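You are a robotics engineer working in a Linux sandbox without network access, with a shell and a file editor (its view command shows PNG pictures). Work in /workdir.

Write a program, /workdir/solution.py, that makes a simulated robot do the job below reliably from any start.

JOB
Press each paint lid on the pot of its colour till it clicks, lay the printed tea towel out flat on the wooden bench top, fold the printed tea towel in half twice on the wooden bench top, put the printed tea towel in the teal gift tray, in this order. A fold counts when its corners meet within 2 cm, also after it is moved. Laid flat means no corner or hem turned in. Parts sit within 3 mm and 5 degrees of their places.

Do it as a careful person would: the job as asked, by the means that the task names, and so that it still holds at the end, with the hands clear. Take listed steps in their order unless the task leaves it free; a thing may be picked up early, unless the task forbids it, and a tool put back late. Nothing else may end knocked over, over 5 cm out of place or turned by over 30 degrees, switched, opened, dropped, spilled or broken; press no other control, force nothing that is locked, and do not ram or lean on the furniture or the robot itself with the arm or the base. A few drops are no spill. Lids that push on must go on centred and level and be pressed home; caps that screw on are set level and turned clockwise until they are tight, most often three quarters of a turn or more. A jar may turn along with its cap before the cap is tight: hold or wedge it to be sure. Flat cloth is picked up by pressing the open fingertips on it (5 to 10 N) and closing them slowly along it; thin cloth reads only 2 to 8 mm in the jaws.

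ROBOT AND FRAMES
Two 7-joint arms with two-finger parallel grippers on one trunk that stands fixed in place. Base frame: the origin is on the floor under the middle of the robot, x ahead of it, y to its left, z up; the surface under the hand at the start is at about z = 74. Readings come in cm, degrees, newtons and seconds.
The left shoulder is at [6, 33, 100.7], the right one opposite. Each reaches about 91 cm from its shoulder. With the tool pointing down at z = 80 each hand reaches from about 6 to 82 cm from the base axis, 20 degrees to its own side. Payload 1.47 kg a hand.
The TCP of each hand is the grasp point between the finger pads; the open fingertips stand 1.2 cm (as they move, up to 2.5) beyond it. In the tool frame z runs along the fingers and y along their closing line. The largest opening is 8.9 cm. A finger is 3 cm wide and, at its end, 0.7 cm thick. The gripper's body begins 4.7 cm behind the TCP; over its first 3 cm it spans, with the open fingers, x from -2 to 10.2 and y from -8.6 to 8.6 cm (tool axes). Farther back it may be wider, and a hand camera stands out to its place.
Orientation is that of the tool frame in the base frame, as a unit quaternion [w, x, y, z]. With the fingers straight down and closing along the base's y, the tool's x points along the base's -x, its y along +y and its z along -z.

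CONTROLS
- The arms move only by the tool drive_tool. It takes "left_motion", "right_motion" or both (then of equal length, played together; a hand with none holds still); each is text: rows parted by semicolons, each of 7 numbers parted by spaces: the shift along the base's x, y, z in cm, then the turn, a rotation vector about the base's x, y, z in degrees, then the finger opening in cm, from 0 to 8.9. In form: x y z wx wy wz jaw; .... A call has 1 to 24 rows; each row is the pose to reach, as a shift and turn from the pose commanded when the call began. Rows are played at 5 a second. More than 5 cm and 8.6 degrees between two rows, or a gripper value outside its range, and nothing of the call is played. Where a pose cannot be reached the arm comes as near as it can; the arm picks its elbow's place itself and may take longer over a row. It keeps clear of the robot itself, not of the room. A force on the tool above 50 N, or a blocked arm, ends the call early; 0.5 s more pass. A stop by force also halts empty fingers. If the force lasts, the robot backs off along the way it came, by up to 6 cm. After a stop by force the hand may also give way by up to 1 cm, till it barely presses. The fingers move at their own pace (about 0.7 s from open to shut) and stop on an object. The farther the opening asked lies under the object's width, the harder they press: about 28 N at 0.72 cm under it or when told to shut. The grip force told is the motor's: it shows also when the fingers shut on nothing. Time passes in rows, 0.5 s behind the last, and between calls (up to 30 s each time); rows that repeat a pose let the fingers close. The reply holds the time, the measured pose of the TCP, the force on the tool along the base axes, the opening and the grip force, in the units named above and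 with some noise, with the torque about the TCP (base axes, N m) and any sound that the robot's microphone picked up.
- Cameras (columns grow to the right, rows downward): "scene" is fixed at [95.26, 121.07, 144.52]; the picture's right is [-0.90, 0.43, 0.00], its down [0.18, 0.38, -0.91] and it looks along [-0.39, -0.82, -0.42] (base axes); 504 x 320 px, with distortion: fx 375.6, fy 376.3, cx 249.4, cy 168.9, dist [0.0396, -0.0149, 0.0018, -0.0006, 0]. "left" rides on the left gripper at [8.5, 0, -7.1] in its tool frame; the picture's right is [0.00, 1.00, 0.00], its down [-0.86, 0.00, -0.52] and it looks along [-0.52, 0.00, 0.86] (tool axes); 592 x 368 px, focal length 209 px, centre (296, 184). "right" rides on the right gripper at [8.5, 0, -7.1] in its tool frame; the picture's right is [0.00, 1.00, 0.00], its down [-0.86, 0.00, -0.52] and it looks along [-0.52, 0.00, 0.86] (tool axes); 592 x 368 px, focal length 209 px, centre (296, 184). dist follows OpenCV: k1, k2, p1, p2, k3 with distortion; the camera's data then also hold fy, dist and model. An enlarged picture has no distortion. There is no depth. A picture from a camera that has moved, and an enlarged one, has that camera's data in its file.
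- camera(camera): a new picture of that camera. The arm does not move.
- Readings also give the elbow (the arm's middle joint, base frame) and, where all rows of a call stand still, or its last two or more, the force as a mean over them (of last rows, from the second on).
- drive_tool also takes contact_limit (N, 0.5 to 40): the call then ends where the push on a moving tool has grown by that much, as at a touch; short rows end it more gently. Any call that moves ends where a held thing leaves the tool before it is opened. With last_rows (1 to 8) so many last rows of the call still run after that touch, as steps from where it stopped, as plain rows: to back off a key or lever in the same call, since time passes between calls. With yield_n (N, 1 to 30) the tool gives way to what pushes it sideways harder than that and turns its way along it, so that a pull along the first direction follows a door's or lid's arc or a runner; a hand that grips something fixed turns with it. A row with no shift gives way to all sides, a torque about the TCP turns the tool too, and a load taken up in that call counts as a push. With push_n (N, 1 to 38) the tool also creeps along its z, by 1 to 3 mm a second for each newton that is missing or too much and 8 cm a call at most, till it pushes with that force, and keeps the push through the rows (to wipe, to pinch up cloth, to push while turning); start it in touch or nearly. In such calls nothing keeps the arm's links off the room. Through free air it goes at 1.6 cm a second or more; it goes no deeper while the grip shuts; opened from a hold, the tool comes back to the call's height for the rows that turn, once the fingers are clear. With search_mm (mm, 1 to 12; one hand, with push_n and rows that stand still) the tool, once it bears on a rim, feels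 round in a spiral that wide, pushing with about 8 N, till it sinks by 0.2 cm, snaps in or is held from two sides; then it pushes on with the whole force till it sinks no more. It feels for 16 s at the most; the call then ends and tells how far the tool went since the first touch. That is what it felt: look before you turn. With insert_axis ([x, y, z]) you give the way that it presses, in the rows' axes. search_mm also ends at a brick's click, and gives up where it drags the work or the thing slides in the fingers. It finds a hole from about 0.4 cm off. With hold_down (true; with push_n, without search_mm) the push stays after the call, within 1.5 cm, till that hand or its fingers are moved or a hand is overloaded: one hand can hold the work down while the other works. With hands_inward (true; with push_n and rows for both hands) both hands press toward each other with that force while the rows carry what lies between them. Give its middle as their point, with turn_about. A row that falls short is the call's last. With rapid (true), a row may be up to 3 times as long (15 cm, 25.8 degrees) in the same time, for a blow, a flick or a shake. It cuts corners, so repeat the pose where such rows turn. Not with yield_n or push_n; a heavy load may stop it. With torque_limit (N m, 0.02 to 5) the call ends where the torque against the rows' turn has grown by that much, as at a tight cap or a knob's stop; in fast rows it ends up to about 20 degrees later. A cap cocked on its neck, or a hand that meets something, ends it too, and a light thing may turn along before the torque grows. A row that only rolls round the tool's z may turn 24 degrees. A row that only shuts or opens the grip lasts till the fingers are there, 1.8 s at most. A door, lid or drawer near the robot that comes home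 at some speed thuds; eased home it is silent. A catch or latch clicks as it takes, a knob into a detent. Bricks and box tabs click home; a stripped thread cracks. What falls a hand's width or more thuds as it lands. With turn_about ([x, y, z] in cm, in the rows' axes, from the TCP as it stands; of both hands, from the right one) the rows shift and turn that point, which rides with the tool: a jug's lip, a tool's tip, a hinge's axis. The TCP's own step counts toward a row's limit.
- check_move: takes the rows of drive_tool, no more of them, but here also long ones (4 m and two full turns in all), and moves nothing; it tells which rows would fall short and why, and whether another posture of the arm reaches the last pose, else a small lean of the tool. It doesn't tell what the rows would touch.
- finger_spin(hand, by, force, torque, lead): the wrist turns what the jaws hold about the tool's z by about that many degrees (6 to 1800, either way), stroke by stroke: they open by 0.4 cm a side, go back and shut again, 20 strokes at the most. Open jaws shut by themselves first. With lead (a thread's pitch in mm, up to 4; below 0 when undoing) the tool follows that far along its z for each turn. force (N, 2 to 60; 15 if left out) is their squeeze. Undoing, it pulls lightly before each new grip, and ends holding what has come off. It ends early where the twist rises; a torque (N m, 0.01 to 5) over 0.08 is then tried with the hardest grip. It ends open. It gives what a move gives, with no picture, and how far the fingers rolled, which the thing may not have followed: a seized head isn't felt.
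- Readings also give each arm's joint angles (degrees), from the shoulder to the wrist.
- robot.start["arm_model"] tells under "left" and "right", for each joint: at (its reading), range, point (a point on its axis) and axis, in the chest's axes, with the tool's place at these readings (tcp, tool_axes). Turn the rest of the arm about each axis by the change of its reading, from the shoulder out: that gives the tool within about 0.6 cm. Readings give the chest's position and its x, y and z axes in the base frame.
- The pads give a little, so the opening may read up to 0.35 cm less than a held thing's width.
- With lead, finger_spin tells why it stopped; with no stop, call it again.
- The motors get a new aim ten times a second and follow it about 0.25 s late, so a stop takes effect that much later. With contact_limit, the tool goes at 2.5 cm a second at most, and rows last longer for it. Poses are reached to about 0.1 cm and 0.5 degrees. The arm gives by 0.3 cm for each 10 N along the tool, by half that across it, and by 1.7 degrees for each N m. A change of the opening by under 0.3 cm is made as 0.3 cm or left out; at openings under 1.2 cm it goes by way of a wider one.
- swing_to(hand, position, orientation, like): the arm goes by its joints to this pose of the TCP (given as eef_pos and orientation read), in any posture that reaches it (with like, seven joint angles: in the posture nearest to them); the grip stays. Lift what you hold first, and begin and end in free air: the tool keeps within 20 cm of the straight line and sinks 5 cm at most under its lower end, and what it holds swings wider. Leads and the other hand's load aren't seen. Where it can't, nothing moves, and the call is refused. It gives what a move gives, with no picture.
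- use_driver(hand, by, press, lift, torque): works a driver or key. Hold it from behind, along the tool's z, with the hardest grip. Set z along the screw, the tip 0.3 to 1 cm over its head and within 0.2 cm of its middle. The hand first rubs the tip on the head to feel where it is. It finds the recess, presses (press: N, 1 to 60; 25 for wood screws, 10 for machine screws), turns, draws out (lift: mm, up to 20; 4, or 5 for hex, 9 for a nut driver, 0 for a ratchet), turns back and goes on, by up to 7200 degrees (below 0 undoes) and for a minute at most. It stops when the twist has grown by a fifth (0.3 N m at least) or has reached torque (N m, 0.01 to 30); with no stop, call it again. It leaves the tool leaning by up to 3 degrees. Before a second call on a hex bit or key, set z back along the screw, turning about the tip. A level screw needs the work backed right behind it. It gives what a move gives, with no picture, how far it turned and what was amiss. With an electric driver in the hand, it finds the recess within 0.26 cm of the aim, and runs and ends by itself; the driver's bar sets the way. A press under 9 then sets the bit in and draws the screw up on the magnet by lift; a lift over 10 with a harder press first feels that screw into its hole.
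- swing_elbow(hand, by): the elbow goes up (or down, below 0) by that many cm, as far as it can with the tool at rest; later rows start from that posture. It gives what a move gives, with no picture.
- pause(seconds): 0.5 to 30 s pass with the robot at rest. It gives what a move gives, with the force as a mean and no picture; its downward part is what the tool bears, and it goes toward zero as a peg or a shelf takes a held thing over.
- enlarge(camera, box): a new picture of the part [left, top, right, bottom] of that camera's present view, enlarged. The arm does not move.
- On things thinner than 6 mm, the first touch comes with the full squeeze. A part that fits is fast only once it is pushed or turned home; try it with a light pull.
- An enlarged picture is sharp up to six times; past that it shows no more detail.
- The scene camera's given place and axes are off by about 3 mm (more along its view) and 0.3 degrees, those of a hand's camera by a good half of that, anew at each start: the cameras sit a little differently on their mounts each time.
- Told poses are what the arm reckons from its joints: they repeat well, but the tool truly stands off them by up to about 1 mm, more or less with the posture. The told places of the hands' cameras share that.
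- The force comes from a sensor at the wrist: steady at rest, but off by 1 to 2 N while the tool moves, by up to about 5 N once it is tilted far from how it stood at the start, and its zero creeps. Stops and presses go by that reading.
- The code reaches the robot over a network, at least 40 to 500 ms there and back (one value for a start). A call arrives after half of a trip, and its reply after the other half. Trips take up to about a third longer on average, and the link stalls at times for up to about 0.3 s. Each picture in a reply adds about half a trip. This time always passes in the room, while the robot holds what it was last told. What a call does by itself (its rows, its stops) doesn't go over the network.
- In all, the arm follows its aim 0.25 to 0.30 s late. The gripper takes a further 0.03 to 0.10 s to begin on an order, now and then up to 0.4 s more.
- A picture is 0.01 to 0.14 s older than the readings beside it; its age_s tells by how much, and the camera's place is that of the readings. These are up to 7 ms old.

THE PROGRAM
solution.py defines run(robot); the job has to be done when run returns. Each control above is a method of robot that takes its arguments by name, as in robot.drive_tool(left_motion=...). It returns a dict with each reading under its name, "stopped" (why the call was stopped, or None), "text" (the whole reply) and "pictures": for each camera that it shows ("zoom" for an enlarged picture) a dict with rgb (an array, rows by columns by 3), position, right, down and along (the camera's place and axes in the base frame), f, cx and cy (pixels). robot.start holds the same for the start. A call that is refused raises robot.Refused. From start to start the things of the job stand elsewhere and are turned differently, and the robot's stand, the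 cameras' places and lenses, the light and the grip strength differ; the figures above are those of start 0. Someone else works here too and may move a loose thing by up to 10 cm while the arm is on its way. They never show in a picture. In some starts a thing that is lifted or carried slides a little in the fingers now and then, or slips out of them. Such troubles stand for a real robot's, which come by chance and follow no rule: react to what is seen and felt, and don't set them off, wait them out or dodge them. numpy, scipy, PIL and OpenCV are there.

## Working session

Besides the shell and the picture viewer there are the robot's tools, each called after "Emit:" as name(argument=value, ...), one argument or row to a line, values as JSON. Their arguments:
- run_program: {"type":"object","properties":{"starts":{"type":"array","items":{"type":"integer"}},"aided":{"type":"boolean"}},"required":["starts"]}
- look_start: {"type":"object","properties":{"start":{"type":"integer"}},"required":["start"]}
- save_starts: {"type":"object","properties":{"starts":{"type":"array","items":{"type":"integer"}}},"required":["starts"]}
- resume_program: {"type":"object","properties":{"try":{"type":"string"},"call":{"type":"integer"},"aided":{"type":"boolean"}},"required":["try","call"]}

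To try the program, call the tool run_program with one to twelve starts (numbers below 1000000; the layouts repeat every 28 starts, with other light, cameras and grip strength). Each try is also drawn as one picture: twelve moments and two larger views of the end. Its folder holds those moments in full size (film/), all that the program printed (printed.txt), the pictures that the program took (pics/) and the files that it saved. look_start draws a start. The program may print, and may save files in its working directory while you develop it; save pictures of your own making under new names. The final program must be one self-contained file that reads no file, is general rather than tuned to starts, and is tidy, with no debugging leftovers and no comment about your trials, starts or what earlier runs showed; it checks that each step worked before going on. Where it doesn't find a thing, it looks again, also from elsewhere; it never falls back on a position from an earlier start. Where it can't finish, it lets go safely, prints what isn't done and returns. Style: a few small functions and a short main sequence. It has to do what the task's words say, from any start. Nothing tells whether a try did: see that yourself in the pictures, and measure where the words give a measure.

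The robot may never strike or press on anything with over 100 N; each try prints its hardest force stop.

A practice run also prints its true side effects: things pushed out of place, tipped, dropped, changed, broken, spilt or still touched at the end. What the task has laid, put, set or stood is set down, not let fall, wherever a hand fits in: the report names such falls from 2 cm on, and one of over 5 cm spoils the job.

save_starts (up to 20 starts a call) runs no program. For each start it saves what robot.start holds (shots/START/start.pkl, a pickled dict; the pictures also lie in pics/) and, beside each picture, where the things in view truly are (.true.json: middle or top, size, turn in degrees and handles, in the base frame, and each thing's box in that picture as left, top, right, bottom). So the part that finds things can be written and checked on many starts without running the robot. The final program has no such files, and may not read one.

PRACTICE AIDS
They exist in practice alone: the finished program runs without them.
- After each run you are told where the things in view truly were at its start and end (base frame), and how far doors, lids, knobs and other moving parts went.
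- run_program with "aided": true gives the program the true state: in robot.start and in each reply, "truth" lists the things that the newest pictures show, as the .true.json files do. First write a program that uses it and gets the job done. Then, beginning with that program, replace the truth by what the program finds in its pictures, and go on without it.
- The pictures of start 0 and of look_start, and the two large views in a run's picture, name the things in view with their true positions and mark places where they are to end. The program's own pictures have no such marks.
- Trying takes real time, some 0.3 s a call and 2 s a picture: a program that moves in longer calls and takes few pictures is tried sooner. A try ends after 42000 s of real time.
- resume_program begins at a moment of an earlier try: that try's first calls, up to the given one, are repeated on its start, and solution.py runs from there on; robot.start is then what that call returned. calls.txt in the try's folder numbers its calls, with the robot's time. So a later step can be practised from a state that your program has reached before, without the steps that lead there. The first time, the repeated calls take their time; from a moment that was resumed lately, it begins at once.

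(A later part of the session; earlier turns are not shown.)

```bash
cd /workdir && cat src/cloth.py
```

```text
X, Y = np.eye(2)
FACING = {"left": 270.0, "right": 90.0}
CROSSWISE = {"left": 180.0, "right": 90.0}
IN_FILE = {"left": 270.0, "right": 270.0}
BITES, GAP, HEM, INSET, LAYER = (3.0, 3.4, 3.8), 1.2, 2.1, 1.5, 0.13
LET_FALL = (1.3, 0, 0), (2, 0, 0), (2.7, 0, 0.1), (3.4, 0, 0.3), (3.4, 0, 0.8), (3.4, 0, 2), (3.4, 0, 3.2)
PAT_DOWN = (1.3, 0, 0), (2.3, 0, 0.5), (3.4, 0, 0.9), (3.4, 0, 0.9), (2.4, 1, 0.8), (1.4, 2, 0.2), (1.4, 2, 0), (1.4, 2, 1), (1.4, 2, 5.5)
Bite = collections.namedtuple("Bite", "xy out yaw")
Edge = collections.namedtuple("Edge", "across yaws insets layers side")
LOOSE_EDGES = [Edge(across, yaws, {"left": 2.5, "right": 2.5}, 1, -1) for across, yaws in ((Y, FACING), (toward(22), IN_FILE))]
SINGLE_EDGE = Edge(Y, FACING, {"left": INSET, "right": INSET}, 1, -1)
DOUBLE_EDGE = Edge(X, IN_FILE, {"left": 3.0, "right": 2.4}, 2, -1)
FOURFOLD_EDGE = Edge(X, IN_FILE, {"left": 3.0, "right": 2.6}, 4, 1)


def right_of(v):
    return vec(v[1], -v[0])


def raised(p, by):
    return p + vec(0, 0, by, 0, 0, 0)


def level_reach(hand, p, limit=63.8):
    """The pose, leaning as far as it takes to reach it, but so that both fingertips stay on one level."""
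    way = toward(p[3]) * np.sign(toward(p[3]) @ (p[:2] - SHOULDER[hand][:2]))
    p = p.copy()
    for _ in range(15):
        if stretch(hand, p) > limit:
            p += vec(0, 0, 0.04, 0, *(2 * way))
    return reachable(hand, p, limit + 0.4)


def levelled(poses, limit=63.8):
    """The poses within reach; a right hand that stands before the left one leans along with it, so that the wrists keep apart."""
    leaning = {h: level_reach(h, p, limit) for h, p in poses.items()}
    if len(poses) == 2 and poses["left"][0] > poses["right"][0] + 8:
        leaning["right"] = level_reach("right", poses["right"] + leaning["left"] - poses["left"], limit)
    return leaning


def pair(middle, height, span, yaws=FACING, across=Y):
    """Upright poses for both hands; across points from the right one to the left one."""
    return {h: pose(middle + SIDE[h] * across * span / 2, TOP + height, yaws[h] + heading(across) - 90) for h in HANDS}


def abreast(*place):
    return {h: reachable(h, p) for h, p in pair(*place).items()}


def paired(*place):
    return levelled(pair(*place), 62.5)


def over(hand, xy, height, yaw=180.0):
    return {hand: reachable(hand, pose(xy, TOP + height, yaw))}


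def apart(bot):
    return norm(bot.pose("left")[:3] - bot.pose("right")[:3])


def carry(bot, *stations, **options):
    """Takes the hands through the stations and makes sure that they got there."""
    stopped = bot.follow({h: [s[h] for s in stations] for h in stations[0]}, **options)["stopped"]
    if stopped or bot.misses(stations[-1]):
        raise Setback(stopped or "a hand fell short")


class Bench:
    """The bench's near edge, the tray, and the middle of the free lane to the right of it."""

    def __init__(self, bot):
        self.bot = bot
        for xy in ((48, 25), (40, 40), (55, 30), (45, 15)):
            self.post = over("left", xy, 42)
            carry(bot, self.post, jaw=OPEN)
            pic = bot.look("left")
            if self.find_tray(pic):
                break
        else:
            raise Setback("the tray is not to be seen")
        self.lane = np.clip(0, self.tray[1] - 45, self.tray[1] - 39)
        scene = Scene(pic, TOP, ((10, self.lane - 5), (60, self.lane + 22)))
        self.edge = np.median(scene.xy[np.argmax(ndi.binary_opening(scene.wood, iterations=3) | scene.cloth, 0), 0, 0])
        self.area = vec(self.edge, self.lane - 27), vec(self.edge + 76, self.tray[1] + 24)

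    def find_tray(self, *pics):
        """The tray is what shows teal both on the level of its rim and on that of its foot."""
        levels = [(Scene(pic, TOP), Scene(pic, TOP + TRAY_HEIGHT)) for pic in pics]
        teal = ndi.binary_opening(np.any([foot.teal & rim.teal for foot, rim in levels], 0), iterations=2)
        if not teal.any():
            return False
        middle, size, angle = cv2.minAreaRect(np.float32(levels[0][0].xy[largest(ndi.binary_dilation(teal, iterations=20), teal) & teal]))
        log("TRAYSEEN", vec(*middle), vec(*size), angle, TRUTH.get("towel tray", {}).get("top"), TRUTH.get("towel tray", {}).get("yaw"))
        if abs(np.sort(size) - TRAY_SIZE).max() > 2.5:
            return False
        self.tray, self.tray_way = vec(*middle), toward(nearest_turn(angle + 90 * (size[1] > size[0]), 90, 180))
        return True

    def free(self, xy, margin):
        """Whether these places keep that far from the bench's edge and the tray's walls."""
        beyond_wall = (abs((xy - self.tray) @ np.array([right_of(self.tray_way), self.tray_way]).T) - TRAY_SIZE / 2).max(-1)
        return (abs(beyond_wall) > margin) & (xy > self.area[0] + margin - (2.5, 0)).all(-1)

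    def has_room(self, bite, opening):
        middle, half = bite.xy + bite.out * opening / 2, toward(bite.yaw + 90) * (opening / 2 + 0.3)
        return self.free(np.linspace(middle - half, middle + half), 1.9).all()

    def see(self, hand, around=None, radius=9, height=0.2):
        if around is None:
            return Scene(self.bot.look(hand), TOP + height, self.area)
        return Scene(self.bot.look(hand), TOP + height, (np.maximum(around - radius, self.area[0]), around + radius), 0.1 if radius < 15 else 0.2)

    def overview(self):
        carry(self.bot, self.post | over("right", (self.edge + 27, self.lane - 6.5), 38, 90), jaw=OPEN)
        self.bot.relax("right")
        self.find_tray(self.bot.look("left"))
        return self.see("right")

    def close_view(self, xy):
        carry(self.bot, self.post | over("right", xy, 22), jaw=OPEN)
        self.find_tray(self.bot.look("left"))
        scene = self.see("right", height=0.5)
        log("FOLDED", vec(*cv2.minAreaRect(np.float32(scene.points()))[1]), scene.area(), TW())
        return scene

    def ends_below(self, guesses, across, side, radius=9):
        """Each hand's close view of its end of an edge, and the way from the right one to the left one."""
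        seen = {h: self.see(h, xy, radius, 0.4).ends(across, side)[h] for h, xy in guesses.items()}
        return seen, unit(seen["left"] - seen["right"])


def above(bites, height):
    return levelled({h: pose(bite.xy, TOP + height, bite.yaw) for h, bite in bites.items()})


def stroke(bot, bites, jaws, thickness, base, force, heights=(8, 3.5, 1.5)):
    """One fingertip holds the cloth down at the bite, while the other one, farther out and that much lower, goes through these openings."""
    def touching(bite, jaw):
        height = base + thickness * (1 - min(jaw, 3) / 6)
        return pose(bite.xy + bite.out * jaw / 2, TOP + 0.05 + height, bite.yaw, -bite.out * np.degrees(thickness / max(jaw, 3)))

    def at(h, jaw):
        return advance(touching(bites[h], jaw) + levelled(hardest)[h] - hardest[h], TIP - tip_length(jaw))

    hardest = {h: max((raised(touching(bite, jaw), 2) for jaw in jaws), key=lambda p: stretch(h, p)) for h, bite in bites.items()}
    carry(bot, *({h: reachable(h, raised(at(h, jaws[0]), z), 64.2) for h in bites} for z in heights), jaw=jaws[0])
    zero = {h: bot.force(h)[2] for h in bites}
    carry(bot, {h: at(h, jaws[0]) for h in bites}, step=0.4)
    for _ in range(4):
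        press = {h: bot.force(h)[2] - zero[h] for h in bites}
        give = {h: vec(0, 0, np.clip((press[h] - force) / 33, -force / 30, 0.6)) for h in bites}
        if min(press.values()) > 0.6 * force - 2.7:
            break
        bot.play({h: [[*give[h], 0, 0, 0, jaws[0]]] for h in bites})
    log("PRESS", *press.values())
    if max(press.values()) > 35:
        raise Setback("the fingers stand on something")
    bot.play({h: [[*(tcp(at(h, jaw)) - tcp(at(h, jaws[0])) + give[h]), *(rotation(at(h, jaw)) * rotation(at(h, jaws[0])).inv()).as_rotvec(degrees=True), jaw]
                  for jaw in jaws] for h in bites})


def pinch(bot, bench, bites, opening, thickness, base=0.0, force=7):
    """Ploughs the cloth up against the inner fingertip and lifts it. Returns whether the fingers hold any."""
    if not all(bench.has_room(bite, opening) for bite in bites.values()):
        raise Setback("no room for the fingers")
    stroke(bot, bites, (*np.arange(opening, 1.3, -0.5), 0), thickness, base, force)
    bot.follow({h: [p] for h, p in above(bites, 2.7 + thickness).items()}, step=1.5)
    return all(0.15 < bot.width(h) < 2.5 for h in bites)


def release(bot, out, steps):
    """Opens outward only, so that the hem between the fingers falls that way; steps give opening, advance and rise."""
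    rows = {}
    for h in HANDS:
        way, back = rotation(bot.pose(h)).apply([[0, 1, 0], [0, 0, -1]])
        way, back = way * np.sign(way[:2] @ out), back if back[0] < 0 else vec(0, 0, 1)
        rows[h] = [[*(way * jaw / 2 + vec(*out, 0) * ahead + back * max(rise, -way[2] * jaw)), 0, 0, 0, jaw] for jaw, ahead, rise in steps]
    bot.play(rows)


def grip_spots(bench, scene, hand):
    points = scene.xy[ndi.distance_transform_edt(scene.cloth) * scene.cell > 2.6]
    return points[bench.free(points, 5.2) & (abs(norm(points - SHOULDER[hand][:2]) - 49) < 29) & (SIDE[hand] * (points[:, 1] - bench.lane) > -20)]


def take_anywhere(bot, bench, scene, hand, away_from):
    """Pinches the top layer as far from that point as the hand can."""
    spots = grip_spots(bench, scene, hand)
    if not len(spots):
        raise Setback("the towel is out of reach")
    spot = spots[np.argmax(norm(spots - away_from))]
    yaw = heading(spot - SHOULDER[hand][:2]) + 180
    if stretch(hand, pose(spot, TOP + 3)) < 63.8:
        yaw = nearest_turn(heading(spot - away_from) + 90, 180, 180)
    for opening in (4.0, 5.5):
        if pinch(bot, bench, {hand: Bite(spot - toward(yaw + 90) * opening / 2, toward(yaw + 90), yaw)}, opening, 0, 0.3):
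            return
    raise Setback("the fingers did not get the towel")


def take_corner(bot, bench, hand, corner, depth, yaw):
    bite = Bite(corner.xy + corner.short * INSET + corner.long * depth, -corner.long, nearest_turn(heading(corner.short), yaw, 180))
    held = bench.has_room(bite, depth + GAP) and pinch(bot, bench, {hand: bite}, depth + GAP, LAYER)
    zoom(bot, [hand], "corner")
    return held


def drop_end(bot, hand):
    carry(bot, over(hand, bot.pose(hand), 2.5, bot.pose(hand)[3]), step=3)
    bot.play({hand: [[0, 0, rise, 0, 0, 0, 3.5] for rise in (0, 3, 7)]})


def fetch(bot, bench):
    """The left hand brings the towel into the lane. Returns the right hand's view of it and where it was let go."""
    for offset in (8, -12, 24):
        carry(bot, over("left", bench.tray + (15, offset), 30, 270) | over("right", (bench.edge + 22, bench.lane - 32), 30, 90))
        scene = bench.see("left", height=2)
        if len(grip_spots(bench, scene, "left")):
            break
    take_anywhere(bot, bench, scene, "left", scene.points().mean(0) + (10, 10))
    end = vec(bench.edge + 50, bench.lane + 22)
    carry(bot, over("left", bot.pose("left")[:2] - (4, 4), 36), over("left", (bench.edge + 5, bench.lane + 2), 46))
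    carry(bot, over("left", end, 8), step=3.5)
    drop_end(bot, "left")
    carry(bot, bench.post | over("right", (bench.edge + 20, bench.lane + 3), 23, 90), jaw=OPEN)
    bot.relax("right")
    scene = bench.see("right")
    log("FETCHED", TW())
    return scene, end


def trail(bot, bench, scene, away_from):
    """The right hand drags the towel up over the bench's edge, so that a corner comes last. Returns how far it went."""
    start, end = vec(bench.edge - 5, min(bench.lane + 10, 0)), vec(bench.edge + 57, bench.lane - 13)
    take_anywhere(bot, bench, scene, "right", away_from)
    carry(bot, over("right", bot.pose("right"), 15), over("right", (bench.edge + 13, bench.lane), 50), over("right", start, 58))
    carry(bot, over("right", start, 44), over("right", (start + end) / 2, 20), over("right", end, 8), over("right", end - (17, 9), 17), step=4.2)
    bot.relax("right")
    return start, end


def take_tip(bot, bench, start, end):
    """The left hand takes the trailing corner, if that is far enough from the right one."""
    for depth in BITES:
        carry(bot, over("left", start + (17, 0), 23, 270), jaw=OPEN)
        scene = bench.see("left", start + (17, -7), 22)
        if scene.area() < 10:
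            return False
        tip = scene.farthest(start - end)
        inward = unit(scene.points()[norm(scene.points() - tip) < 8].mean(0) - tip)
        seen = [c for c in scene.corners() if norm(c.xy - tip) < 4]
        log("TIP", depth, norm(tip - end), [(np.round(c.xy, 1).tolist(), round(c.flaw, 2)) for c in scene.corners(1)], bot.width("right"), DIST(bot.pose("right")), DIST(vec(*tip, TOP)))
        if norm(tip - end) < 42:
            return False
        if take_corner(bot, bench, "left", seen[0] if seen else Corner(tip - right_of(inward) * INSET, inward, right_of(inward), 1), depth, 240):
            return True
    return False


def take_diagonal(bot, bench, scene):
    scene, end = (scene, scene.points().mean(0)) if len(grip_spots(bench, scene, "right")) else fetch(bot, bench)
    for _ in range(4):
        start, end = trail(bot, bench, scene, end)
        if take_tip(bot, bench, start, end):
            return
        carry(bot, bench.post | over("right", end - (10, 0), 6), jaw={"left": OPEN})
        drop_end(bot, "right")
        scene = bench.overview()
    raise Setback("no two opposite corners found")


def take_ear(bot, bench):
    """Laid down by its diagonal the towel shows its other corners; the right hand changes to the one next to the left hand."""
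    span, y, near = apart(bot), bench.lane - 3, max(bench.edge + 6, 29)
    carry(bot, abreast(vec(near + 22, y), 33, span, CROSSWISE))
    carry(bot, *(abreast(vec(near + x, y), z, span, CROSSWISE) for x, z in ((33, 32), (6, 7), (0, 4.5))), step=4)
    bot.play({"right": [[0, 0, rise, 0, 0, 0, 3.5] for rise in (0, 3, 7)]})
    hold = bot.pose("left")[:2]
    for depth in BITES:
        carry(bot, over("right", hold + (24, -19), 24, 90), jaw=OPEN)
        scene = bench.see("right", hold + (28, -12), 22)
        points = scene.points()
        ear = points[np.argmax(points @ toward(25) - 3 * (norm(points - hold) - SHORT).clip(0))]
        short = unit(hold - ear)
        log("EARS", ear, norm(hold - ear), [(np.round(c.xy, 1).tolist(), round(c.flaw, 2), round(heading(c.short) - heading(short))) for c in scene.corners(1)], DIST(bot.pose("left")), DIST(vec(*ear, TOP)))
        if norm(ear - hold) < 21:
            break
        seen = [c for c in scene.corners() if norm(c.xy - ear) < 6 and c.short @ short > 0.6]
        if take_corner(bot, bench, "right", seen[0] if seen else Corner(ear, -right_of(short), short, 1), depth, 160):
            return
    raise Setback("the fingers did not get the corner")


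def pull_taut(bot, bench, yaws, limit):
    """Returns the span at which the held edge is taut, and how it twists the left hand."""
    middle, span = vec(bench.edge + 14, bench.lane + 2), np.clip(apart(bot), 23, 26)
    carry(bot, abreast(middle, 27, span, yaws))
    slack, twist = bot.force("left")[1], bot.state["left_ft_torque"][2]
    while span < limit and slack - bot.force("left")[1] < 4:
        span += 2.5 if span < 27 else 1.2
        carry(bot, abreast(middle, 27, span, yaws))
    log("NOTE U%.1f/%.1f/%.2f" % (span, slack - bot.force("left")[1], bot.state["left_ft_torque"][2] - twist))
    return min(span, limit, SHORT - 2 * INSET), bot.state["left_ft_torque"][2] - twist


def edge_bites(edge, ends, depth):
    across = unit(ends["left"] - ends["right"])
    out = edge.side * right_of(across)
    return {h: Bite(ends[h] - SIDE[h] * across * edge.insets[h] - out * depth, out, edge.yaws[h] + heading(across) - 90) for h in HANDS}


def within_grasp(bench, edge, ends):
    line = ends["left"] - ends["right"]
    return (unit(line) @ edge.across > 0.85 and 17 < norm(line) - sum(edge.insets.values()) < SHORT
            and all(bench.has_room(bite, BITES[0] + GAP) and 23.5 < norm(bite.xy - SHOULDER[h][:2]) < 77 for h, bite in edge_bites(edge, ends, BITES[0]).items()))


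def take_edge(bot, bench, scene, edge):
    """Lifts all layers of the edge by its two ends. Returns how far from it the fingers hold them."""
    def inward(depth, height):
        return above(edge_bites(edge, ends, depth), height)

    across = scene.axis(edge.across)
    ends = scene.ends(across, edge.side)
    thickness, force = {1: (LAYER, 7), 2: (0.18, 15), 4: (V["thick4"], 24)}[edge.layers]
    for depth in np.add(BITES, 0.2 * np.log2(edge.layers)):
        carry(bot, inward(depth, 10), jaw=OPEN)
        ends, across = bench.ends_below(ends, across, edge.side)
        log("ENDS", edge.layers, depth, *ends.values(), TW())
        if not within_grasp(bench, edge, ends):
            raise Setback("the edge is out of shape")
        held = pinch(bot, bench, edge_bites(edge, ends, depth), depth + GAP, thickness, 0, force)
        if held and edge.layers > 1:
            carry(bot, inward(depth + 4, 8), step=2.5)
            left = [bench.see(h, b.xy).cover(b.xy) for h, b in edge_bites(edge, ends, 1.5).items()]
            log("BEHIND", left)
            held = max(left) < 0.3
        zoom(bot, HANDS, "edge")
        log("HELD", held, *[bot.width(h) for h in HANDS], bot.pose("right")[:2], TW())
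        if held:
            return depth
        carry(bot, inward(depth - 0.6, 1.5), inward(depth - 0.6, 0.25 + thickness), step=1.5)
        release(bot, edge.side * right_of(across), LET_FALL)
    raise Setback("the fingers did not get the whole edge")


def set_down(bot, goal, out):
    carry(bot, *({h: p + vec(*(-back * out), rise, 0, 0, 0) for h, p in goal.items()} for back, rise in ((2, 3), (0, 1.2), (0, 0.4), (0, 0))), step=2.5)


def comb_out(bot, bench, yaws, span):
    """Hangs the towel in front of the bench, draws it up over the edge and lays it down at full length."""
    length, tail = LONG - HEM, vec(max(bench.edge + 4, 27), bench.lane)
    too_far = norm(tail + (LONG, span / 2) - SHOULDER["left"][:2]) - 80
    tail[1] += np.clip(too_far, 0, 2)
    way = toward(np.clip(1.5 * (too_far - 4), 0, 4.5))
    grip = span, yaws, -right_of(way)
    front, end = tail - way * (tail[0] - bench.edge + 5), tail + way * length
    carry(bot, abreast(front + (15, 2), 30, span - 1, {h: (bot.pose(h)[3] + yaws[h]) / 2 for h in HANDS}), abreast(front, LONG + 2, *grip))
    carry(bot, *(abreast(xy, z, *grip) for xy, z in ((front, LONG - 10), (front + 31 * way, 7), (end - 6 * way, 4))), step=3.8)
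    set_down(bot, {h: p - vec(*(2.7 * way), 0, 0, 0, 0) for h, p in abreast(end + 2.7 * way, 0.85, *grip).items()}, way)
    release(bot, way, PAT_DOWN)
    log("COMBED", tail, TW())


def loose_edge(bench, scene):
    """A short edge that the hands can take, with an end that the print shows to be a corner."""
    for edge in LOOSE_EDGES if scene.area() > 0.62 * LONG * SHORT else ():
        across = scene.axis(edge.across)
        ends = scene.ends(across)
        known = any(norm(c.xy - end) < 3 and abs(c.short @ across) > 0.8 for c in scene.corners(0.6) for end in ends.values())
        if known and within_grasp(bench, edge, ends):
            return edge


def flatten(bot, bench):
    passes = 0
    for turn in range(10):
        scene = bench.overview()
        edge = passes < 3 and loose_edge(bench, scene)
        log("VIEW_flat", turn, scene.lies_flat(), edge and heading(edge.across), scene.cloth.sum() * 0.04 / 1680, TW(), [(np.round(c.xy, 1).tolist(), round(c.flaw, 2)) for c in scene.corners(1)])
        if scene.lies_flat() and within_grasp(bench, SINGLE_EDGE, scene.ends(scene.axis(Y))):
            return scene
        LATE(bot)
        passes = passes + 1 if edge else 0
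        if edge:
            take_edge(bot, bench, scene, edge)
            comb_out(bot, bench, edge.yaws, pull_taut(bot, bench, edge.yaws, SHORT - sum(edge.insets.values()))[0])
        else:
            take_diagonal(bot, bench, scene)
            take_ear(bot, bench)
            span, twist = pull_taut(bot, bench, CROSSWISE, SHORT - 2)
            comb_out(bot, bench, FACING | {"left": 90 if twist < 0 and span > 25 else 270}, span)
    raise Setback("the towel does not lie flat")


def hang_up(bot, edge, place, height):
    """Lifts the towel clear, turns the held edge along the bench's edge and takes it to that place."""
    left, right = (bot.pose(h)[:2] for h in HANDS)
    middle, angle, span = (left + right) / 2, heading(left - right), apart(bot)
    carry(bot, *(paired(middle + (place - middle) * k, height + 2 * k, span, edge.yaws, toward(angle + (90 - angle) * k)) for k in np.linspace(0, 1, 6)), step=3.5)


def lay_edge(bot, edge, middle, across, side, level, drop):
    """Lets the held edge go that high above the level it is to lie on, and strokes its hem flat with one finger while the other holds it."""
    out = side * right_of(across)
    goal = paired(middle, level + drop, apart(bot), edge.yaws, across)
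    set_down(bot, goal, out)
    zoom(bot, ["right"], "down")
    log("DOWN", *[bot.pose(h)[:2] for h in HANDS], TW())
    release(bot, out, LET_FALL)
    zoom(bot, ["right"], "loose")
    log("LOOSE", TW())
    stroke(bot, {h: Bite(p[:2] - 2.8 * out, out, p[3]) for h, p in goal.items()}, np.arange(1.3, 6, 0.5), -0.12, level + 0.12, 7, (4, 1.5))
    carry(bot, *(levelled({h: raised(p, rise) for h, p in goal.items()}) for rise in (3, 9)))
    bot.look("left"); bot.look("right")
    log("LAID", TW())


def lower_ends(bot, bench, edge, guesses, across, side):
    """The place between the hands that has them over the ends of the lower half, and the way of its edge."""
    ends, across = bench.ends_below(guesses, across, side, 7.5)
    surplus = norm(ends["left"] - ends["right"]) - apart(bot) - sum(edge.insets.values())
    log("TAILS", *ends.values(), surplus, TW())
    if abs(surplus) > 3:
        raise Setback("the lower half is out of shape")
    return ends["right"] + across * (edge.insets["right"] + apart(bot) / 2 + surplus / 2 * (edge.layers == 1)), across


def fold_along(bot, bench, scene):
    """Draws the towel over the bench's edge by its near hem, then brings that back onto the trailing one."""
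    edge, tail = SINGLE_EDGE, vec(max(bench.edge + 4, 30), np.clip(-16, bench.lane, bench.tray[1] - 39))
    depth = take_edge(bot, bench, scene, edge)
    span, front = apart(bot), vec(bench.edge - 5, tail[1])
    hang_up(bot, edge, front, LONG)
    arc = (front, LONG - 10), (tail + X * 35.9, 21), (tail + X * 22, 19.5), (tail + X * 15, 13)
    carry(bot, *(abreast(xy, height, span, edge.yaws) for xy, height in arc), step=2.8)
    tail, across = lower_ends(bot, bench, edge, {h: tail + SIDE[h] * Y * SHORT / 2 for h in HANDS}, Y, -1)
    middle = tail + right_of(across) * (depth - V["short1"]) + across * V["aside"]
    carry(bot, abreast(middle + right_of(across) * 6, 7, span, edge.yaws, across), step=2.8)
    lay_edge(bot, edge, middle, across, -1, 0.19, 0.9)
    return bench.close_view(tail + X * LONG / 4)


def fold_across(bot, bench, scene):
    """Draws the towel toward the tray if its right side is out of reach, and turns its left half over onto the right one."""
    edge, lower = DOUBLE_EDGE, scene.ends(scene.axis(X), 1)
    depth = take_edge(bot, bench, scene, edge)
    span, shift = apart(bot), Y * max(-2, min(-15, bench.tray[1] - 35) - lower["left"][1])
    across = unit(lower["left"] - lower["right"])
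    tail = lower["right"] + across * (edge.insets["right"] + span / 2)
    arc = (shift, 25.5, 13), (shift.clip(0), 16, 12), (shift.clip(0), 11, 9)
    carry(bot, *(paired(tail + by - right_of(across) * back, height, span, edge.yaws, across) for by, back, height in arc), step=2.5)
    tail, across = lower_ends(bot, bench, edge, {h: xy + shift.clip(0) for h, xy in lower.items()}, across, 1)
    lay_edge(bot, edge, tail - right_of(across) * (depth - V["short2"]), across, 1, 0.38, 0.5)
    return bench.close_view(tail + Y * SHORT / 4)


def put_in_tray(bot, bench, scene):
    """Lifts the folded towel by its open side, so that the corners are held together, and lays it in with its fold first."""
    edge = FOURFOLD_EDGE
    depth = take_edge(bot, bench, scene, edge)
    span = apart(bot)
    hang_up(bot, edge, bench.tray - 9 * X, 20)
    bot.look("scene"); bot.look("left"); bot.look("right"); log("HUNG", TW())
    across, out = bench.tray_way, right_of(bench.tray_way)
    carry(bot, *(paired(bench.tray + out * ahead, height, span, edge.yaws, across) for ahead, height in ((-9, 15.5), (-7, 12.5), (-1, 8))), step=2)
    lay_edge(bot, edge, bench.tray + out * (8.7 - depth), across, 1, 0.78, 0.8)


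def let_go(bot, bench):
    """Lays down in the lane whatever the hands still hold, and lifts them clear."""
    def lift(hands):
        bot.follow({h: [reachable(h, raised(bot.pose(h), max(0, TOP + 14 - bot.pose(h)[2])) + vec(0, SIDE[h] * aside, 0, 0, 0, 0)) for aside in (0, 10)] for h in hands})

    for h in HANDS:
        bot.relax(h)
    holding = [h for h in HANDS if bot.jaw[h] == 0 and bot.width(h) > 0.08]
    if holding and max(bot.pose(h)[2] for h in holding) > TOP + 8:
        middle = np.mean([bot.pose(h)[:2] for h in HANDS], 0)
        spread = {h: (bot.pose(h)[:2] - middle) * min(1, 45 / apart(bot)) for h in HANDS}
        bot.follow({h: [reachable(h, pose(vec(bench.edge + ahead, bench.lane + 3) + spread[h], TOP + height, bot.pose(h)[3]))
                        for ahead, height in ((16, 42), (36, 25), (36, 5))] for h in HANDS})
    bot.fingers(HANDS, 4)
    lift(HANDS)


def pack_towel(bot, bench, scene=None):
    scene = scene or flatten(bot, bench)
    finish(bot, bench, fold_along(bot, bench, scene))


def finish(bot, bench, scene):
    put_in_tray(bot, bench, fold_across(bot, bench, scene))
    carry(bot, over("left", bench.tray + (0, 2), 22, 270) | over("right", (bench.edge + 20, bench.lane - 5), 24), jaw=OPEN)
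    bot.look("left"); log("END", TW())
```

```bash
cd /workdir && cat src/base.py src/geom.py src/dev.py src/devcloth.py src/e9.py
```

```text
import collections
import contextlib
import itertools

import cv2
import numpy as np
from scipy import ndimage as ndi
from scipy.spatial.transform import Rotation as Rot

HANDS = ("left", "right")
OTHER = {"left": "right", "right": "left"}
SIDE = {"left": 1.0, "right": -1.0}
SHOULDER = {"left": np.array([6.0, 33.0, 100.7]), "right": np.array([6.0, -33.0, 100.7])}
OPEN = 8.9
TOP = 74.0
TIP = 2.45
STRAIGHT = 23.0
DOWN = Rot.from_matrix(np.diag([-1.0, 1.0, -1.0]))


def vec(*a):
    return np.array(a, float)


def norm(v):
    return np.linalg.norm(v, axis=-1)


def unit(v):
    return v / max(norm(v), 1e-9)


def heading(v):
    return np.degrees(np.arctan2(v[1], v[0]))


def toward(angle):
    return vec(np.cos(np.radians(angle)), np.sin(np.radians(angle)))


def nearest_turn(angle, near, period=360):
    return near + (angle - near + period / 2) % period - period / 2


def tip_length(jaw):
    """How far the fingertips stand beyond the TCP at this opening."""
    return np.sqrt(5.5 ** 2 - (jaw / 2 - 0.9) ** 2) - 3.0


def pose(xy, z, yaw=180.0, lean=(0.0, 0.0)):
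    """Fingertip place, turn about the tool and the lean of the fingers (degrees toward base x and y)."""
    return vec(xy[0], xy[1], z, yaw, lean[0], lean[1])


def rotation(p):
    return Rot.from_rotvec([p[5], -p[4], 0], degrees=True) * Rot.from_euler("z", p[3], degrees=True) * DOWN


def pointing(p):
    tilt = np.radians(norm(p[4:]))
    return vec(*(unit(p[4:]) * np.sin(tilt)), -np.cos(tilt))


def advance(p, distance):
    return p + vec(*(distance * pointing(p)), 0, 0, 0)


def tcp(p):
    return advance(p, -TIP)[:3]


def stretch(hand, p):
    """Distance from shoulder to wrist; the straight arm spans 64.9 cm."""
    z = pointing(p)
    v = p[:3] - (24.7 + TIP) * z - SHOULDER[hand]
    return np.hypot(v @ z, norm(v - (v @ z) * z) - 7.6)


def reachable(hand, p, limit=62.5):
    """The pose, leaning toward or away from the shoulder as far as it takes to reach it."""
    p = p.copy()
    out = p[:2] - SHOULDER[hand][:2]
    p[4:] -= unit(out) * max(0, 19 - norm(out) - 0.5 * (p[2] - TOP)) / 0.3
    for _ in range(40):
        if stretch(hand, p) > limit:
            p[4:] += 2 * unit(out)
    return p


class Setback(Exception):
    """A step did not work; the scene has to be looked at again."""


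class Bot:
    def __init__(self, robot):
        self.robot = robot
        self.state = robot.start
        self.jaw = {h: min(OPEN, robot.start[h + "_width"]) if robot.start[h + "_finger_force"] < 3 else 0.0 for h in HANDS}

    def pose(self, h):
        w, x, y, z = self.state[h + "_orientation"]
        turn = Rot.from_quat([x, y, z, w])
        z = turn.apply([0, 0, 1])
        lean = unit(z[:2]) * np.degrees(np.arccos(np.clip(-z[2], -1, 1)))
        ahead = (Rot.from_rotvec([lean[1], -lean[0], 0], degrees=True).inv() * turn).apply([-1, 0, 0])
        tip = vec(*self.state[h + "_eef_pos"]) + TIP * z
        wound = 180 + SIDE[h] * self.state[h + "_joint angles"][6] + heading(tip - SHOULDER[h])
        return pose(tip, tip[2], nearest_turn(heading(ahead), wound), lean)

    def force(self, h):
        return vec(*self.state[h + "_wrist_force"])

    def width(self, h):
        return self.state[h + "_width"]

    def heard(self, *sounds):
        return any(s in line for line in self.state["text"].splitlines() if line.startswith("heard") for s in sounds)

    def play(self, rows, **options):
        text = {h + "_motion": "; ".join(" ".join("%.3f" % v for v in r) for r in rs) for h, rs in rows.items()}
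        self.state = self.robot.drive_tool(**text, **options)
        self.jaw.update({h: rs[-1][6] for h, rs in rows.items()})
        return self.state

    def follow(self, paths, jaw=None, step=4.5, turn=8.0, **options):
        """Move the hands together through their lists of poses."""
        dense = {h: [self.pose(h)] for h in paths}
        count = 0
        for goals in zip(*paths.values()):
            legs = {h: (dense[h][-1], g) for h, g in zip(paths, goals)}
            n = int(max(max(norm(b[:3] - a[:3]) / step, norm(tcp(b) - tcp(a)) / 4.7, norm(b[3:] - a[3:]) / turn) for a, b in legs.values())) + 1
            while max((rotation(a + (b - a) * (i + 1) / n) * rotation(a + (b - a) * i / n).inv()).magnitude() for a, b in legs.values() for i in (0, n - 1)) > np.radians(turn + 0.4):
                n += 1
            for h, (a, b) in legs.items():
                dense[h] += [a + (b - a) * i / n for i in range(1, n + 1)]
            count += n
        jaws = jaw if isinstance(jaw, dict) else dict.fromkeys(paths, jaw)
        for first in range(0, count, 24):
            rows = {}
            for h, ps in dense.items():
                j = self.jaw[h] if jaws.get(h) is None else jaws[h]
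                rows[h] = [[*(tcp(p) - tcp(ps[first])), *(rotation(p) * rotation(ps[first]).inv()).as_rotvec(degrees=True), j] for p in ps[first + 1:first + 25]]
            if self.play(rows, **options)["stopped"] or self.misses({h: ps[:first + 25][-1] for h, ps in dense.items()}):
                break
        return self.state

    def misses(self, poses):
        return any(norm(self.pose(h)[:3] - p[:3]) > 2.5 for h, p in poses.items())

    def go(self, h, *poses, **kw):
        return self.follow({h: poses}, **kw)

    def settle(self, h, goal):
        for _ in range(4):
            if norm(self.pose(h)[:2] - goal[:2]) > 0.04:
                self.go(h, goal)

    def shift(self, h, by, **kw):
        return self.go(h, self.pose(h) + vec(*by, 0, 0, 0), **kw)

    def fingers(self, hands, *jaws, **options):
        return self.play({h: [[0, 0, 0, 0, 0, 0, j] for j in jaws] for h in hands}, **options)

    def relax(self, h):
        """Brings the elbow up; in free air also back, if it has bent through the straight posture or wound round the shoulder."""
        joints = vec(*self.state[h + "_joint angles"])
        like = joints + max(0, STRAIGHT - joints[3]) * vec(0, -1.1, 0, 2, 0, -0.9, 0)
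        if abs(joints[2]) > 100:
            like[:3] = joints[0] + joints[2], like[1] * np.cos(np.radians(joints[2])), 0
        with contextlib.suppress(self.robot.Refused):
            if any(like != joints) and self.pose(h)[2] > TOP + 7:
                log("RELAX", h, joints)
                self.state = self.robot.swing_to(hand=h, position=self.state[h + "_eef_pos"], orientation=self.state[h + "_orientation"], like=like.tolist())
            self.state = self.robot.swing_elbow(hand=h, by=15)

    def look(self, cam, box=None):
        if box is None:
            return self.robot.camera(camera=cam)["pictures"][cam]
        return self.robot.enlarge(camera=cam, box=[int(round(b)) for b in box])["pictures"]["zoom"]


def project(pic, points):
    d = np.asarray(points, float) - pic["position"]
    depth = np.maximum(d @ pic["along"], 1e-3)
    return np.stack([pic["cx"] + pic["f"] * (d @ pic["right"]) / depth,
                     pic["cy"] + pic["f"] * (d @ pic["down"]) / depth], -1) - 0.5


def locate(pic, pixels, z):
    """Where the rays of these pixels meet the level plane at height z."""
    px = np.asarray(pixels, float) + 0.5
    ray = (pic["along"] + (px[..., :1] - pic["cx"]) / pic["f"] * pic["right"]
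           + (px[..., 1:] - pic["cy"]) / pic["f"] * pic["down"])
    return pic["position"] + ray * (z - pic["position"][2]) / np.minimum(ray[..., 2:], -1e-3)


def sample(image, pixels):
    px = np.float32(pixels)
    return cv2.remap(image, px[..., 0], px[..., 1], cv2.INTER_LINEAR)


def lab(rgb):
    return cv2.cvtColor(np.float32(rgb) / 255, cv2.COLOR_RGB2Lab)


class Plan:
    """A picture redrawn as seen from above on the level z; rows run along x, columns along y."""

    def __init__(self, pic, z, low, high, cell):
        self.low, self.cell = np.asarray(low, float), cell
        x, y = np.meshgrid(*(np.arange(a, b, cell) for a, b in zip(low, high)), indexing="ij")
        self.xy = np.dstack([x, y])
        px = project(pic, np.dstack([x, y, np.full(x.shape, z)]))
        self.rgb = sample(np.float32(pic["rgb"]), px)
        self.seen = sample(np.ones(pic["rgb"].shape[:2], np.float32), px) > 0.99

    def around(self, image, radius):
        """The image's values at this distance from each cell, in 16 directions."""
        shifts = [toward(a) * radius / self.cell for a in np.arange(16) * 22.5]
        return np.array([cv2.warpAffine(image, np.float32([[1, 0, -v], [0, 1, -u]]), image.shape[1::-1]) for u, v in shifts])

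    def peaks(self, score, least, apart):
        """Cells where the score peaks, the best one last."""
        top = (score == ndi.maximum_filter(score, int(2 * apart / self.cell))) & (score > least)
        return sorted(zip(*np.nonzero(top)), key=lambda i: score[i])


def maximise(score, guess, spread, rounds=12, count=300):
    """Cross-entropy search; score rates a whole array of candidates at once."""
    random = np.random.default_rng(0)
    best, cover = np.asarray(guess, float), np.diag(np.square(spread, dtype=float))
    for _ in range(rounds):
        tries = np.vstack([best, random.multivariate_normal(best, cover, count)])
        elite = tries[np.argsort(-score(tries))[:count // 8]]
        cover = 0.3 * cover + 0.7 * np.cov(elite.T)
        best = elite[0]
    return best


import os as _os, time as _time, json as _json, traceback as _tb
try:
    START = int(_os.getcwd().split("start")[-1].split("_")[0])
except ValueError:
    START = -1
TRUTH = {}
CAP = [4500]


def log(*a):
    a = [np.round(x, 2).tolist() if isinstance(x, (np.ndarray, float, np.floating)) else x for x in a]
    if START < 0:
        print(*a)
        return
    with open("log.txt", "a") as f:
        print(*a, file=f)


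class Spy:
    """Logs every call."""
    def __init__(self, robot):
        self._r = robot
        self.start = robot.start
        self.n = 0
        self.k = 0
        self.t0 = _time.time()
        TRUTH.update({t["name"]: t for t in robot.start.get("truth", [])})
        self.Refused = robot.Refused

    def __getattr__(self, name):
        f = getattr(self._r, name)

        def call(**kw):
            if _time.time() - self.t0 > CAP[0]:
                raise TimeoutError("cap")
            try:
                rep = f(**kw)
            except Exception as e:
                log("EXC", name, kw, repr(e))
                raise
            self.n += 1
            TRUTH.update({t["name"]: t for t in rep.get("truth", [])})
            head = "#%d [%.0f]" % (self.n, _time.time() - self.t0)
            if name in ("camera", "enlarge"):
                tw = {t["name"]: t for t in rep.get("truth", [])}.get("printed tea towel", {})
                log(head, "PIC", self.k, *kw.values(), tw.get("own_corners", ""), tw.get("lies_open", ""), tw.get("top_z", ""))
                if "truth" in rep:
                    _json.dump(rep["truth"], open("truth%03d.json" % self.k, "w"))
                self.k += 1
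            elif "time_s" in rep:
                b = Bot.__new__(Bot); b.state = rep
                hs = [h for h in HANDS if h + "_motion" in kw or kw.get("hand") == h]
                known = ("eef_pos", "orientation", "wrist_force", "ft_torque", "width", "finger_force", "joint angles", "elbow", "mean force", "joints allow")
                extra = [l for l in rep["text"].split("\n") if not l.startswith(("chest", "time_s", "stopped")) and not any(k in l.split(":")[0] for k in known)]
                log(head, "t=%.1f" % rep["time_s"], "" if name == "drive_tool" else name,
                    *["%s n=%d %s F%s w%.2f j7=%d |" % (h[0], kw.get(h + "_motion", "").count(";") + 1, np.round(b.pose(h), 2).tolist(), b.force(h).tolist(), b.width(h), rep[h + "_joint angles"][6]) for h in hs],
                    {k: v for k, v in kw.items() if "motion" not in k} or "", (rep["stopped"] or "")[:160], extra or "")
            return rep
        return call


V = {"thick4": 0.42, "short1": 0.6, "short2": 0.1, "aside": -0.3}


def TW():
    t = TRUTH.get("printed tea towel", {})
    if "own_corners" not in t:
        return ""
    c = np.array(t["own_corners"])
    return "TW " + " ".join("(%.1f %.1f %.1f)" % (p[0], p[1], p[2] - 74) for p in c) + " xy %.1f xyz %.1f open %s top %.1f" % (
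        norm((c[:, None] - c)[..., :2]).max(), norm(c[:, None] - c).max(), t.get("lies_open"), t["top_z"] - 74)


def DIST(p):
    return norm(np.array(TRUTH.get("printed tea towel", {}).get("own_corners", [[0, 0, 0]])) - p[:3]).round(1)


def zoom(bot, hands, tag):
    for h in hands:
        bot.look(h, (166, 130, 426, 292))
    log("Z_" + tag, *[bot.width(h) for h in hands])


def GOOD_ENOUGH(turn):
    return turn >= 3 and TRUTH.get("printed tea towel", {}).get("lies_open", 0) >= 0.93


def LATE(bot):
    if _time.time() - getattr(bot.robot, "t0", 1e18) > CAP[0] - 1500:
        raise TimeoutError("late")

STARTS = [169, 172, 175, 181, 188, 192, 193, 195, 200, 197, 221, 216]

def main(robot):
    bot = Bot(Spy(robot))
    k = STARTS.index(START) if START in STARTS else 0
    V.update(thick4=[0.40, 0.47][k % 2])
    log("VARIANT", V)
    bench = Bench(bot)
    log("BENCH", bench.edge, bench.lane, TRUTH["wooden bench top"]["top"][0] - 40)
    paints = PaintSet(bot)
    if any(t["centre"][1] > bench.lane - 23 for n, t in TRUTH.items() if "paint lid" in n):
        paints.survey(COLOURS)
    for colour in [c for c, p in paints.lids.items() if p[1] > bench.lane - 23]:
        for yaw in (180, 180, 260):
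            try:
                shut_pot(bot, paints, colour, yaw)
                break
            except Setback as trouble:
                log("SETBACK", colour, trouble)
                paints.lids.pop(colour, None)
    for _ in range(4):
        try:
            pack_towel(bot, bench)
            break
        except Setback as trouble:
            log("SETBACK", trouble, [f.name for f in _tb.extract_tb(trouble.__traceback__)][2:])
            let_go(bot, bench)


def run(robot):
    try:
        main(robot)
    except Exception:
        log(_tb.format_exc())
```

```bash
cd /workdir && cat src/clothsee.py; cat tools/lg.sh tools/err.py tools/zm.py tools/im.py
```

```text
LONG, SHORT = 48.0, 35.0
STARS = np.array([(2.67 + 10.67 * i, 3.5 + 7 * j) for i in range(2) for j in range(2)])
HEARTS = np.array([(8, 7), (8, 14), (18.67, 7)])
TRAY_SIZE, TRAY_HEIGHT = vec(22.5, 30), 3.5
BENCH_AREA = (10, -70), (105, 75)
Corner = collections.namedtuple("Corner", "xy long short flaw")


def largest(mask, weight=None):
    """The connected part of the mask that holds the most weight."""
    parts, count = ndi.label(mask)
    totals = ndi.sum(mask if weight is None else weight, parts, range(1, count + 1))
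    return parts == 1 + np.argmax(totals) if count and max(totals) > 0 else mask & False


def flooded(rgb, inside, outside):
    """The inside, grown up to the sharpest edges that part it from the outside."""
    return cv2.watershed(np.uint8(rgb), np.int32(np.where(inside, 2, outside))) == 2


def shades(rgb):
    return np.moveaxis(np.log(cv2.GaussianBlur(np.float32(rgb), (0, 0), 0.8) + 5), -1, 0)


def wood_colour(pic):
    """Warmth (red over blue) and blue of the bench top, which is the warmest large thing in the picture."""
    r, g, b = shades(pic["rgb"])
    brown = (r > 4.3) & (abs(r - b - 0.42) < 0.22) & (abs(r - g - 0.24) < 0.12)
    if not brown.any():
        raise Setback("the bench is not to be seen")
    wood = brown & (r - b > np.percentile((r - b)[brown], 90) - 0.12)
    return np.median((r - b)[wood]), np.median(b[wood])


class Scene(Plan):
    """Wood, tray and towel as one picture shows them on the level z."""

    def __init__(self, pic, z=TOP, area=BENCH_AREA, cell=0.2):
        super().__init__(pic, z, *area, cell)
        r, g, b = shades(self.rgb)
        warmth, blue = wood_colour(pic)
        self.clear = self.seen & (np.maximum(r, b) > 4.3)
        self.wood = self.clear & (r - b > warmth - 0.15) & (r - g < 0.45)
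        self.teal = self.seen & (g - r > 0.35) & (b - g < 0.3)
        stars = self.clear & (b - g > 0.2) & (b - r > 0.3) & (g - r < 1.3 * (b - g))
        hearts = self.clear & (r - g > 0.4) & (r - g > 2.8 * (g - b))
        blue = np.median(b[self.wood]) if self.wood.mean() > 0.1 else blue
        paleness = np.where(self.clear & (r - b < warmth - 0.1) & (g - r < 0.2), (warmth - r + b).clip(max=0.4) + b - blue, 0)
        pale, marks = paleness > 0.8, stars | hearts
        sure = ndi.binary_closing(pale | marks, iterations=2)
        cloth = ndi.binary_opening(sure | flooded(self.rgb, sure, paleness < 0.25) & (paleness > 0.45), iterations=2)
        self.cloth = ndi.binary_fill_holes(largest(cloth, pale & ndi.maximum_filter(marks, int(5 / cell))))
        self.stars, self.hearts = self.middles(self.clear & (b - g > 0.12) & (b - r > 0.18)), self.middles(hearts)

    def middles(self, marks):
        _, _, stats, middles = cv2.connectedComponentsWithStats(np.uint8(marks & self.cloth))
        return self.low + self.cell * middles[1:, ::-1][stats[1:, -1] * self.cell ** 2 > 1.3]

    def area(self):
        return self.cloth.sum() * self.cell ** 2

    def points(self):
        if self.area() < 4:
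            raise Setback("the towel is not to be seen")
        return self.xy[self.cloth]

    def farthest(self, direction):
        return self.points()[np.argmax(self.points() @ direction)]

    def axis(self, near):
        """The way of the outline's sides that is nearest to this one."""
        return toward(nearest_turn(cv2.minAreaRect(np.float32(self.points()))[2], heading(near), 90))

    def at(self, mask, xy):
        return ndi.map_coordinates(mask, ((np.atleast_2d(xy) - self.low) / self.cell).T, order=0)

    def cover(self, xy):
        return self.cloth[norm(self.xy - xy) < 1.2].mean()

    def corner(self, u, v, near=None):
        """The corner of the outline between the sides that face u and v."""
        points = self.points()
        points = points[norm(points - (self.farthest(u + v) if near is None else near)) < 3.5]
        return u * np.percentile(points @ u, 98) + v * np.percentile(points @ v, 98)

    def ends(self, across, side=-1):
        """The ends of the nearer (-1) or farther side that runs this way from the right hand to the left one."""
        return {h: self.corner(side * right_of(across), SIDE[h] * across) for h in HANDS}

    def frames(self):
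        """For each star, taken as a corner star, the corner that the print implies and the ways of its long and short edge."""
        for star, heart, turn in itertools.product(self.stars, self.hearts, (1, -1)):
            if 5.2 < norm(heart - star) < 7.4:
                angle = heading(heart - star) - turn * heading(HEARTS[0] - STARS[0])
                axes = np.array([toward(angle), toward(angle + 90 * turn)])
                pairs = [(due, min(seen - star, key=lambda mark: norm(mark - due)))
                         for marks, seen in ((STARS[1:], self.stars), (HEARTS, self.hearts)) for due in (marks - STARS[0]) @ axes]
                angle += np.mean([nearest_turn(heading(mark) - heading(due), 0) for due, mark in pairs if norm(mark - due) < 1.7])
                axes = np.array([toward(angle), toward(angle + 90 * turn)])
                yield star - STARS[0] @ axes, axes

    def flaw(self, xy, axes):
        """How much the outline differs from a square corner here; the tip weighs most."""
        spots = np.mgrid[-3:5:0.25, -3:5:0.25].reshape(2, -1).T
        depth, places = spots.min(1), xy + spots @ axes
        wrong = np.where(depth > 0, ~self.at(self.cloth, places), self.at(self.cloth | ~self.seen, places))
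        return np.sum(wrong * (abs(depth) > 0.6) / (1 + norm(spots) / 2)) / 16

    def corners(self, limit=0.25):
        """The towel's own corners that lie open on the bench."""
        found = []
        for c in sorted((Corner(xy, *axes, self.flaw(xy, axes)) for xy, axes in self.frames()), key=lambda c: c.flaw):
            if c.flaw < limit and all(norm(c.xy - f.xy) > 6 for f in found):
                found.append(c._replace(xy=self.corner(-c.long, -c.short, c.xy)))
        return found

    def tips(self):
        """The four ends of the outline's diagonals, in order round it."""
        return np.array([self.farthest(toward(heading(self.axis((1, 0))) + a)) for a in (45, 135, 225, 315)])

    def lies_flat(self):
        """Whether the whole print shows, with full sides and a margin beyond each corner star."""
        if len(self.stars) < 25 or self.area() < LONG * SHORT:
            return False
        sides = list(zip(self.tips(), np.roll(self.tips(), -1, 0), (LONG, SHORT, LONG, SHORT)))
        gaps = ndi.distance_transform_edt(~self.cloth) * self.cell
        return all(norm(a - b) > full - 2 and self.at(gaps, np.linspace(a, b)).max() < 1.6 and norm(self.stars - a).min() > 2.8 for a, b, full in sides)
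#!/bin/sh
# lg.sh RUN_startS [regex]: notes of a try without the move lines
grep -vE "^(#[0-9]+ \[[0-9]+\] (t=|PIC)|TRAYSEEN|Z_)" /workdir/runs/$1/log.txt | grep -E "${2:-.}" | sed 's/np.float64//g; s/TW //; s/\], \[/ | /g; s/[][,]//g' | cut -c1-${3:-200}
# err.py RUN starts KEYS : corners relative to their mean, in own order
import sys,re,numpy as np
for s in sys.argv[2].split(','):
    print('==',s)
    for l in open(f'/workdir/runs/{sys.argv[1]}_start{s}/log.txt'):
        if re.match(sys.argv[3],l) and 'TW (' in l:
            c=np.array([list(map(float,t.split())) for t in re.findall(r'\(([-\d. ]+)\)',l.split('TW')[1])])
            d=np.linalg.norm(c[:,None]-c,axis=-1)
            head=' '.join(l.split('TW')[0].split()[:3])[:22] if 'HELD' in l or 'RIDGE' in l else l.split()[0]
            if d.max()<12:
                r=c-np.r_[c[:,:2].mean(0),c[:,2].min()]
                print('%-22s'%head,' '.join('(%4.1f %4.1f %3.1f)'%tuple(p) for p in r),'xy %.1f 3d %.1f'%(np.linalg.norm((c[:,None]-c)[...,:2],axis=-1).max(),d.max()))
            elif d[0,3]<12 or d[1,2]<12:
                print('%-22s'%head,'0-3 (%4.1f %4.1f %4.1f) y%.0f  1-2 (%4.1f %4.1f %4.1f) y%.0f'%(*(c[0]-c[3]),c[0,1],*(c[1]-c[2]),c[1,1]))
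# zm.py RUN starts KEY:off:nth,... scale : rows = starts
import sys; sys.path.insert(0,'/workdir/tools')
from stage import *
run,starts,keys,scale=sys.argv[1:5]
ims=[];lab=[]
for s in starts.split(','):
    for k in keys.split(','):
        a=k.split(':'); f=picbefore(f'/workdir/runs/{run}_start{s}',a[0],*map(int,a[1:]))
        im=cv2.imread(f) if f else np.zeros((368,592,3),np.uint8)
        im=cv2.resize(im,(592,368))
        if len(sys.argv)>5:
            l,t,r,b=map(int,sys.argv[5].split(',')); im=im[t:b,l:r]
        ims.append(im); lab.append(s+' '+k)
mont(ims,len(keys.split(',')),'/workdir/tmp/a.png',lab,float(scale))
# im.py cols scale RUN_startS:callnum,callnum[@l,t,r,b] ... -> tmp/a.png
import sys,glob; sys.path.insert(0,'/workdir/tools')
from common import *
ims=[];lab=[]
for a in sys.argv[3:]:
    a,*box=a.split('@'); d,ns=a.split(':')
    for n in ns.split(','):
        f=glob.glob(f'/workdir/runs/{d}/pics/{int(n):03d}_*.png')[0]
        im=cv2.imread(f)
        if box:
            l,t,r,b=map(int,box[0].split(',')); im=im[t:b,l:r]
        ims.append(im); lab.append(d[4:]+':'+n)
h=max(i.shape[0] for i in ims); w=max(i.shape[1] for i in ims)
ims=[cv2.resize(i,(w,h)) for i in ims]
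mont(ims,int(sys.argv[1]),'/workdir/tmp/a.png',lab,float(sys.argv[2]))
```

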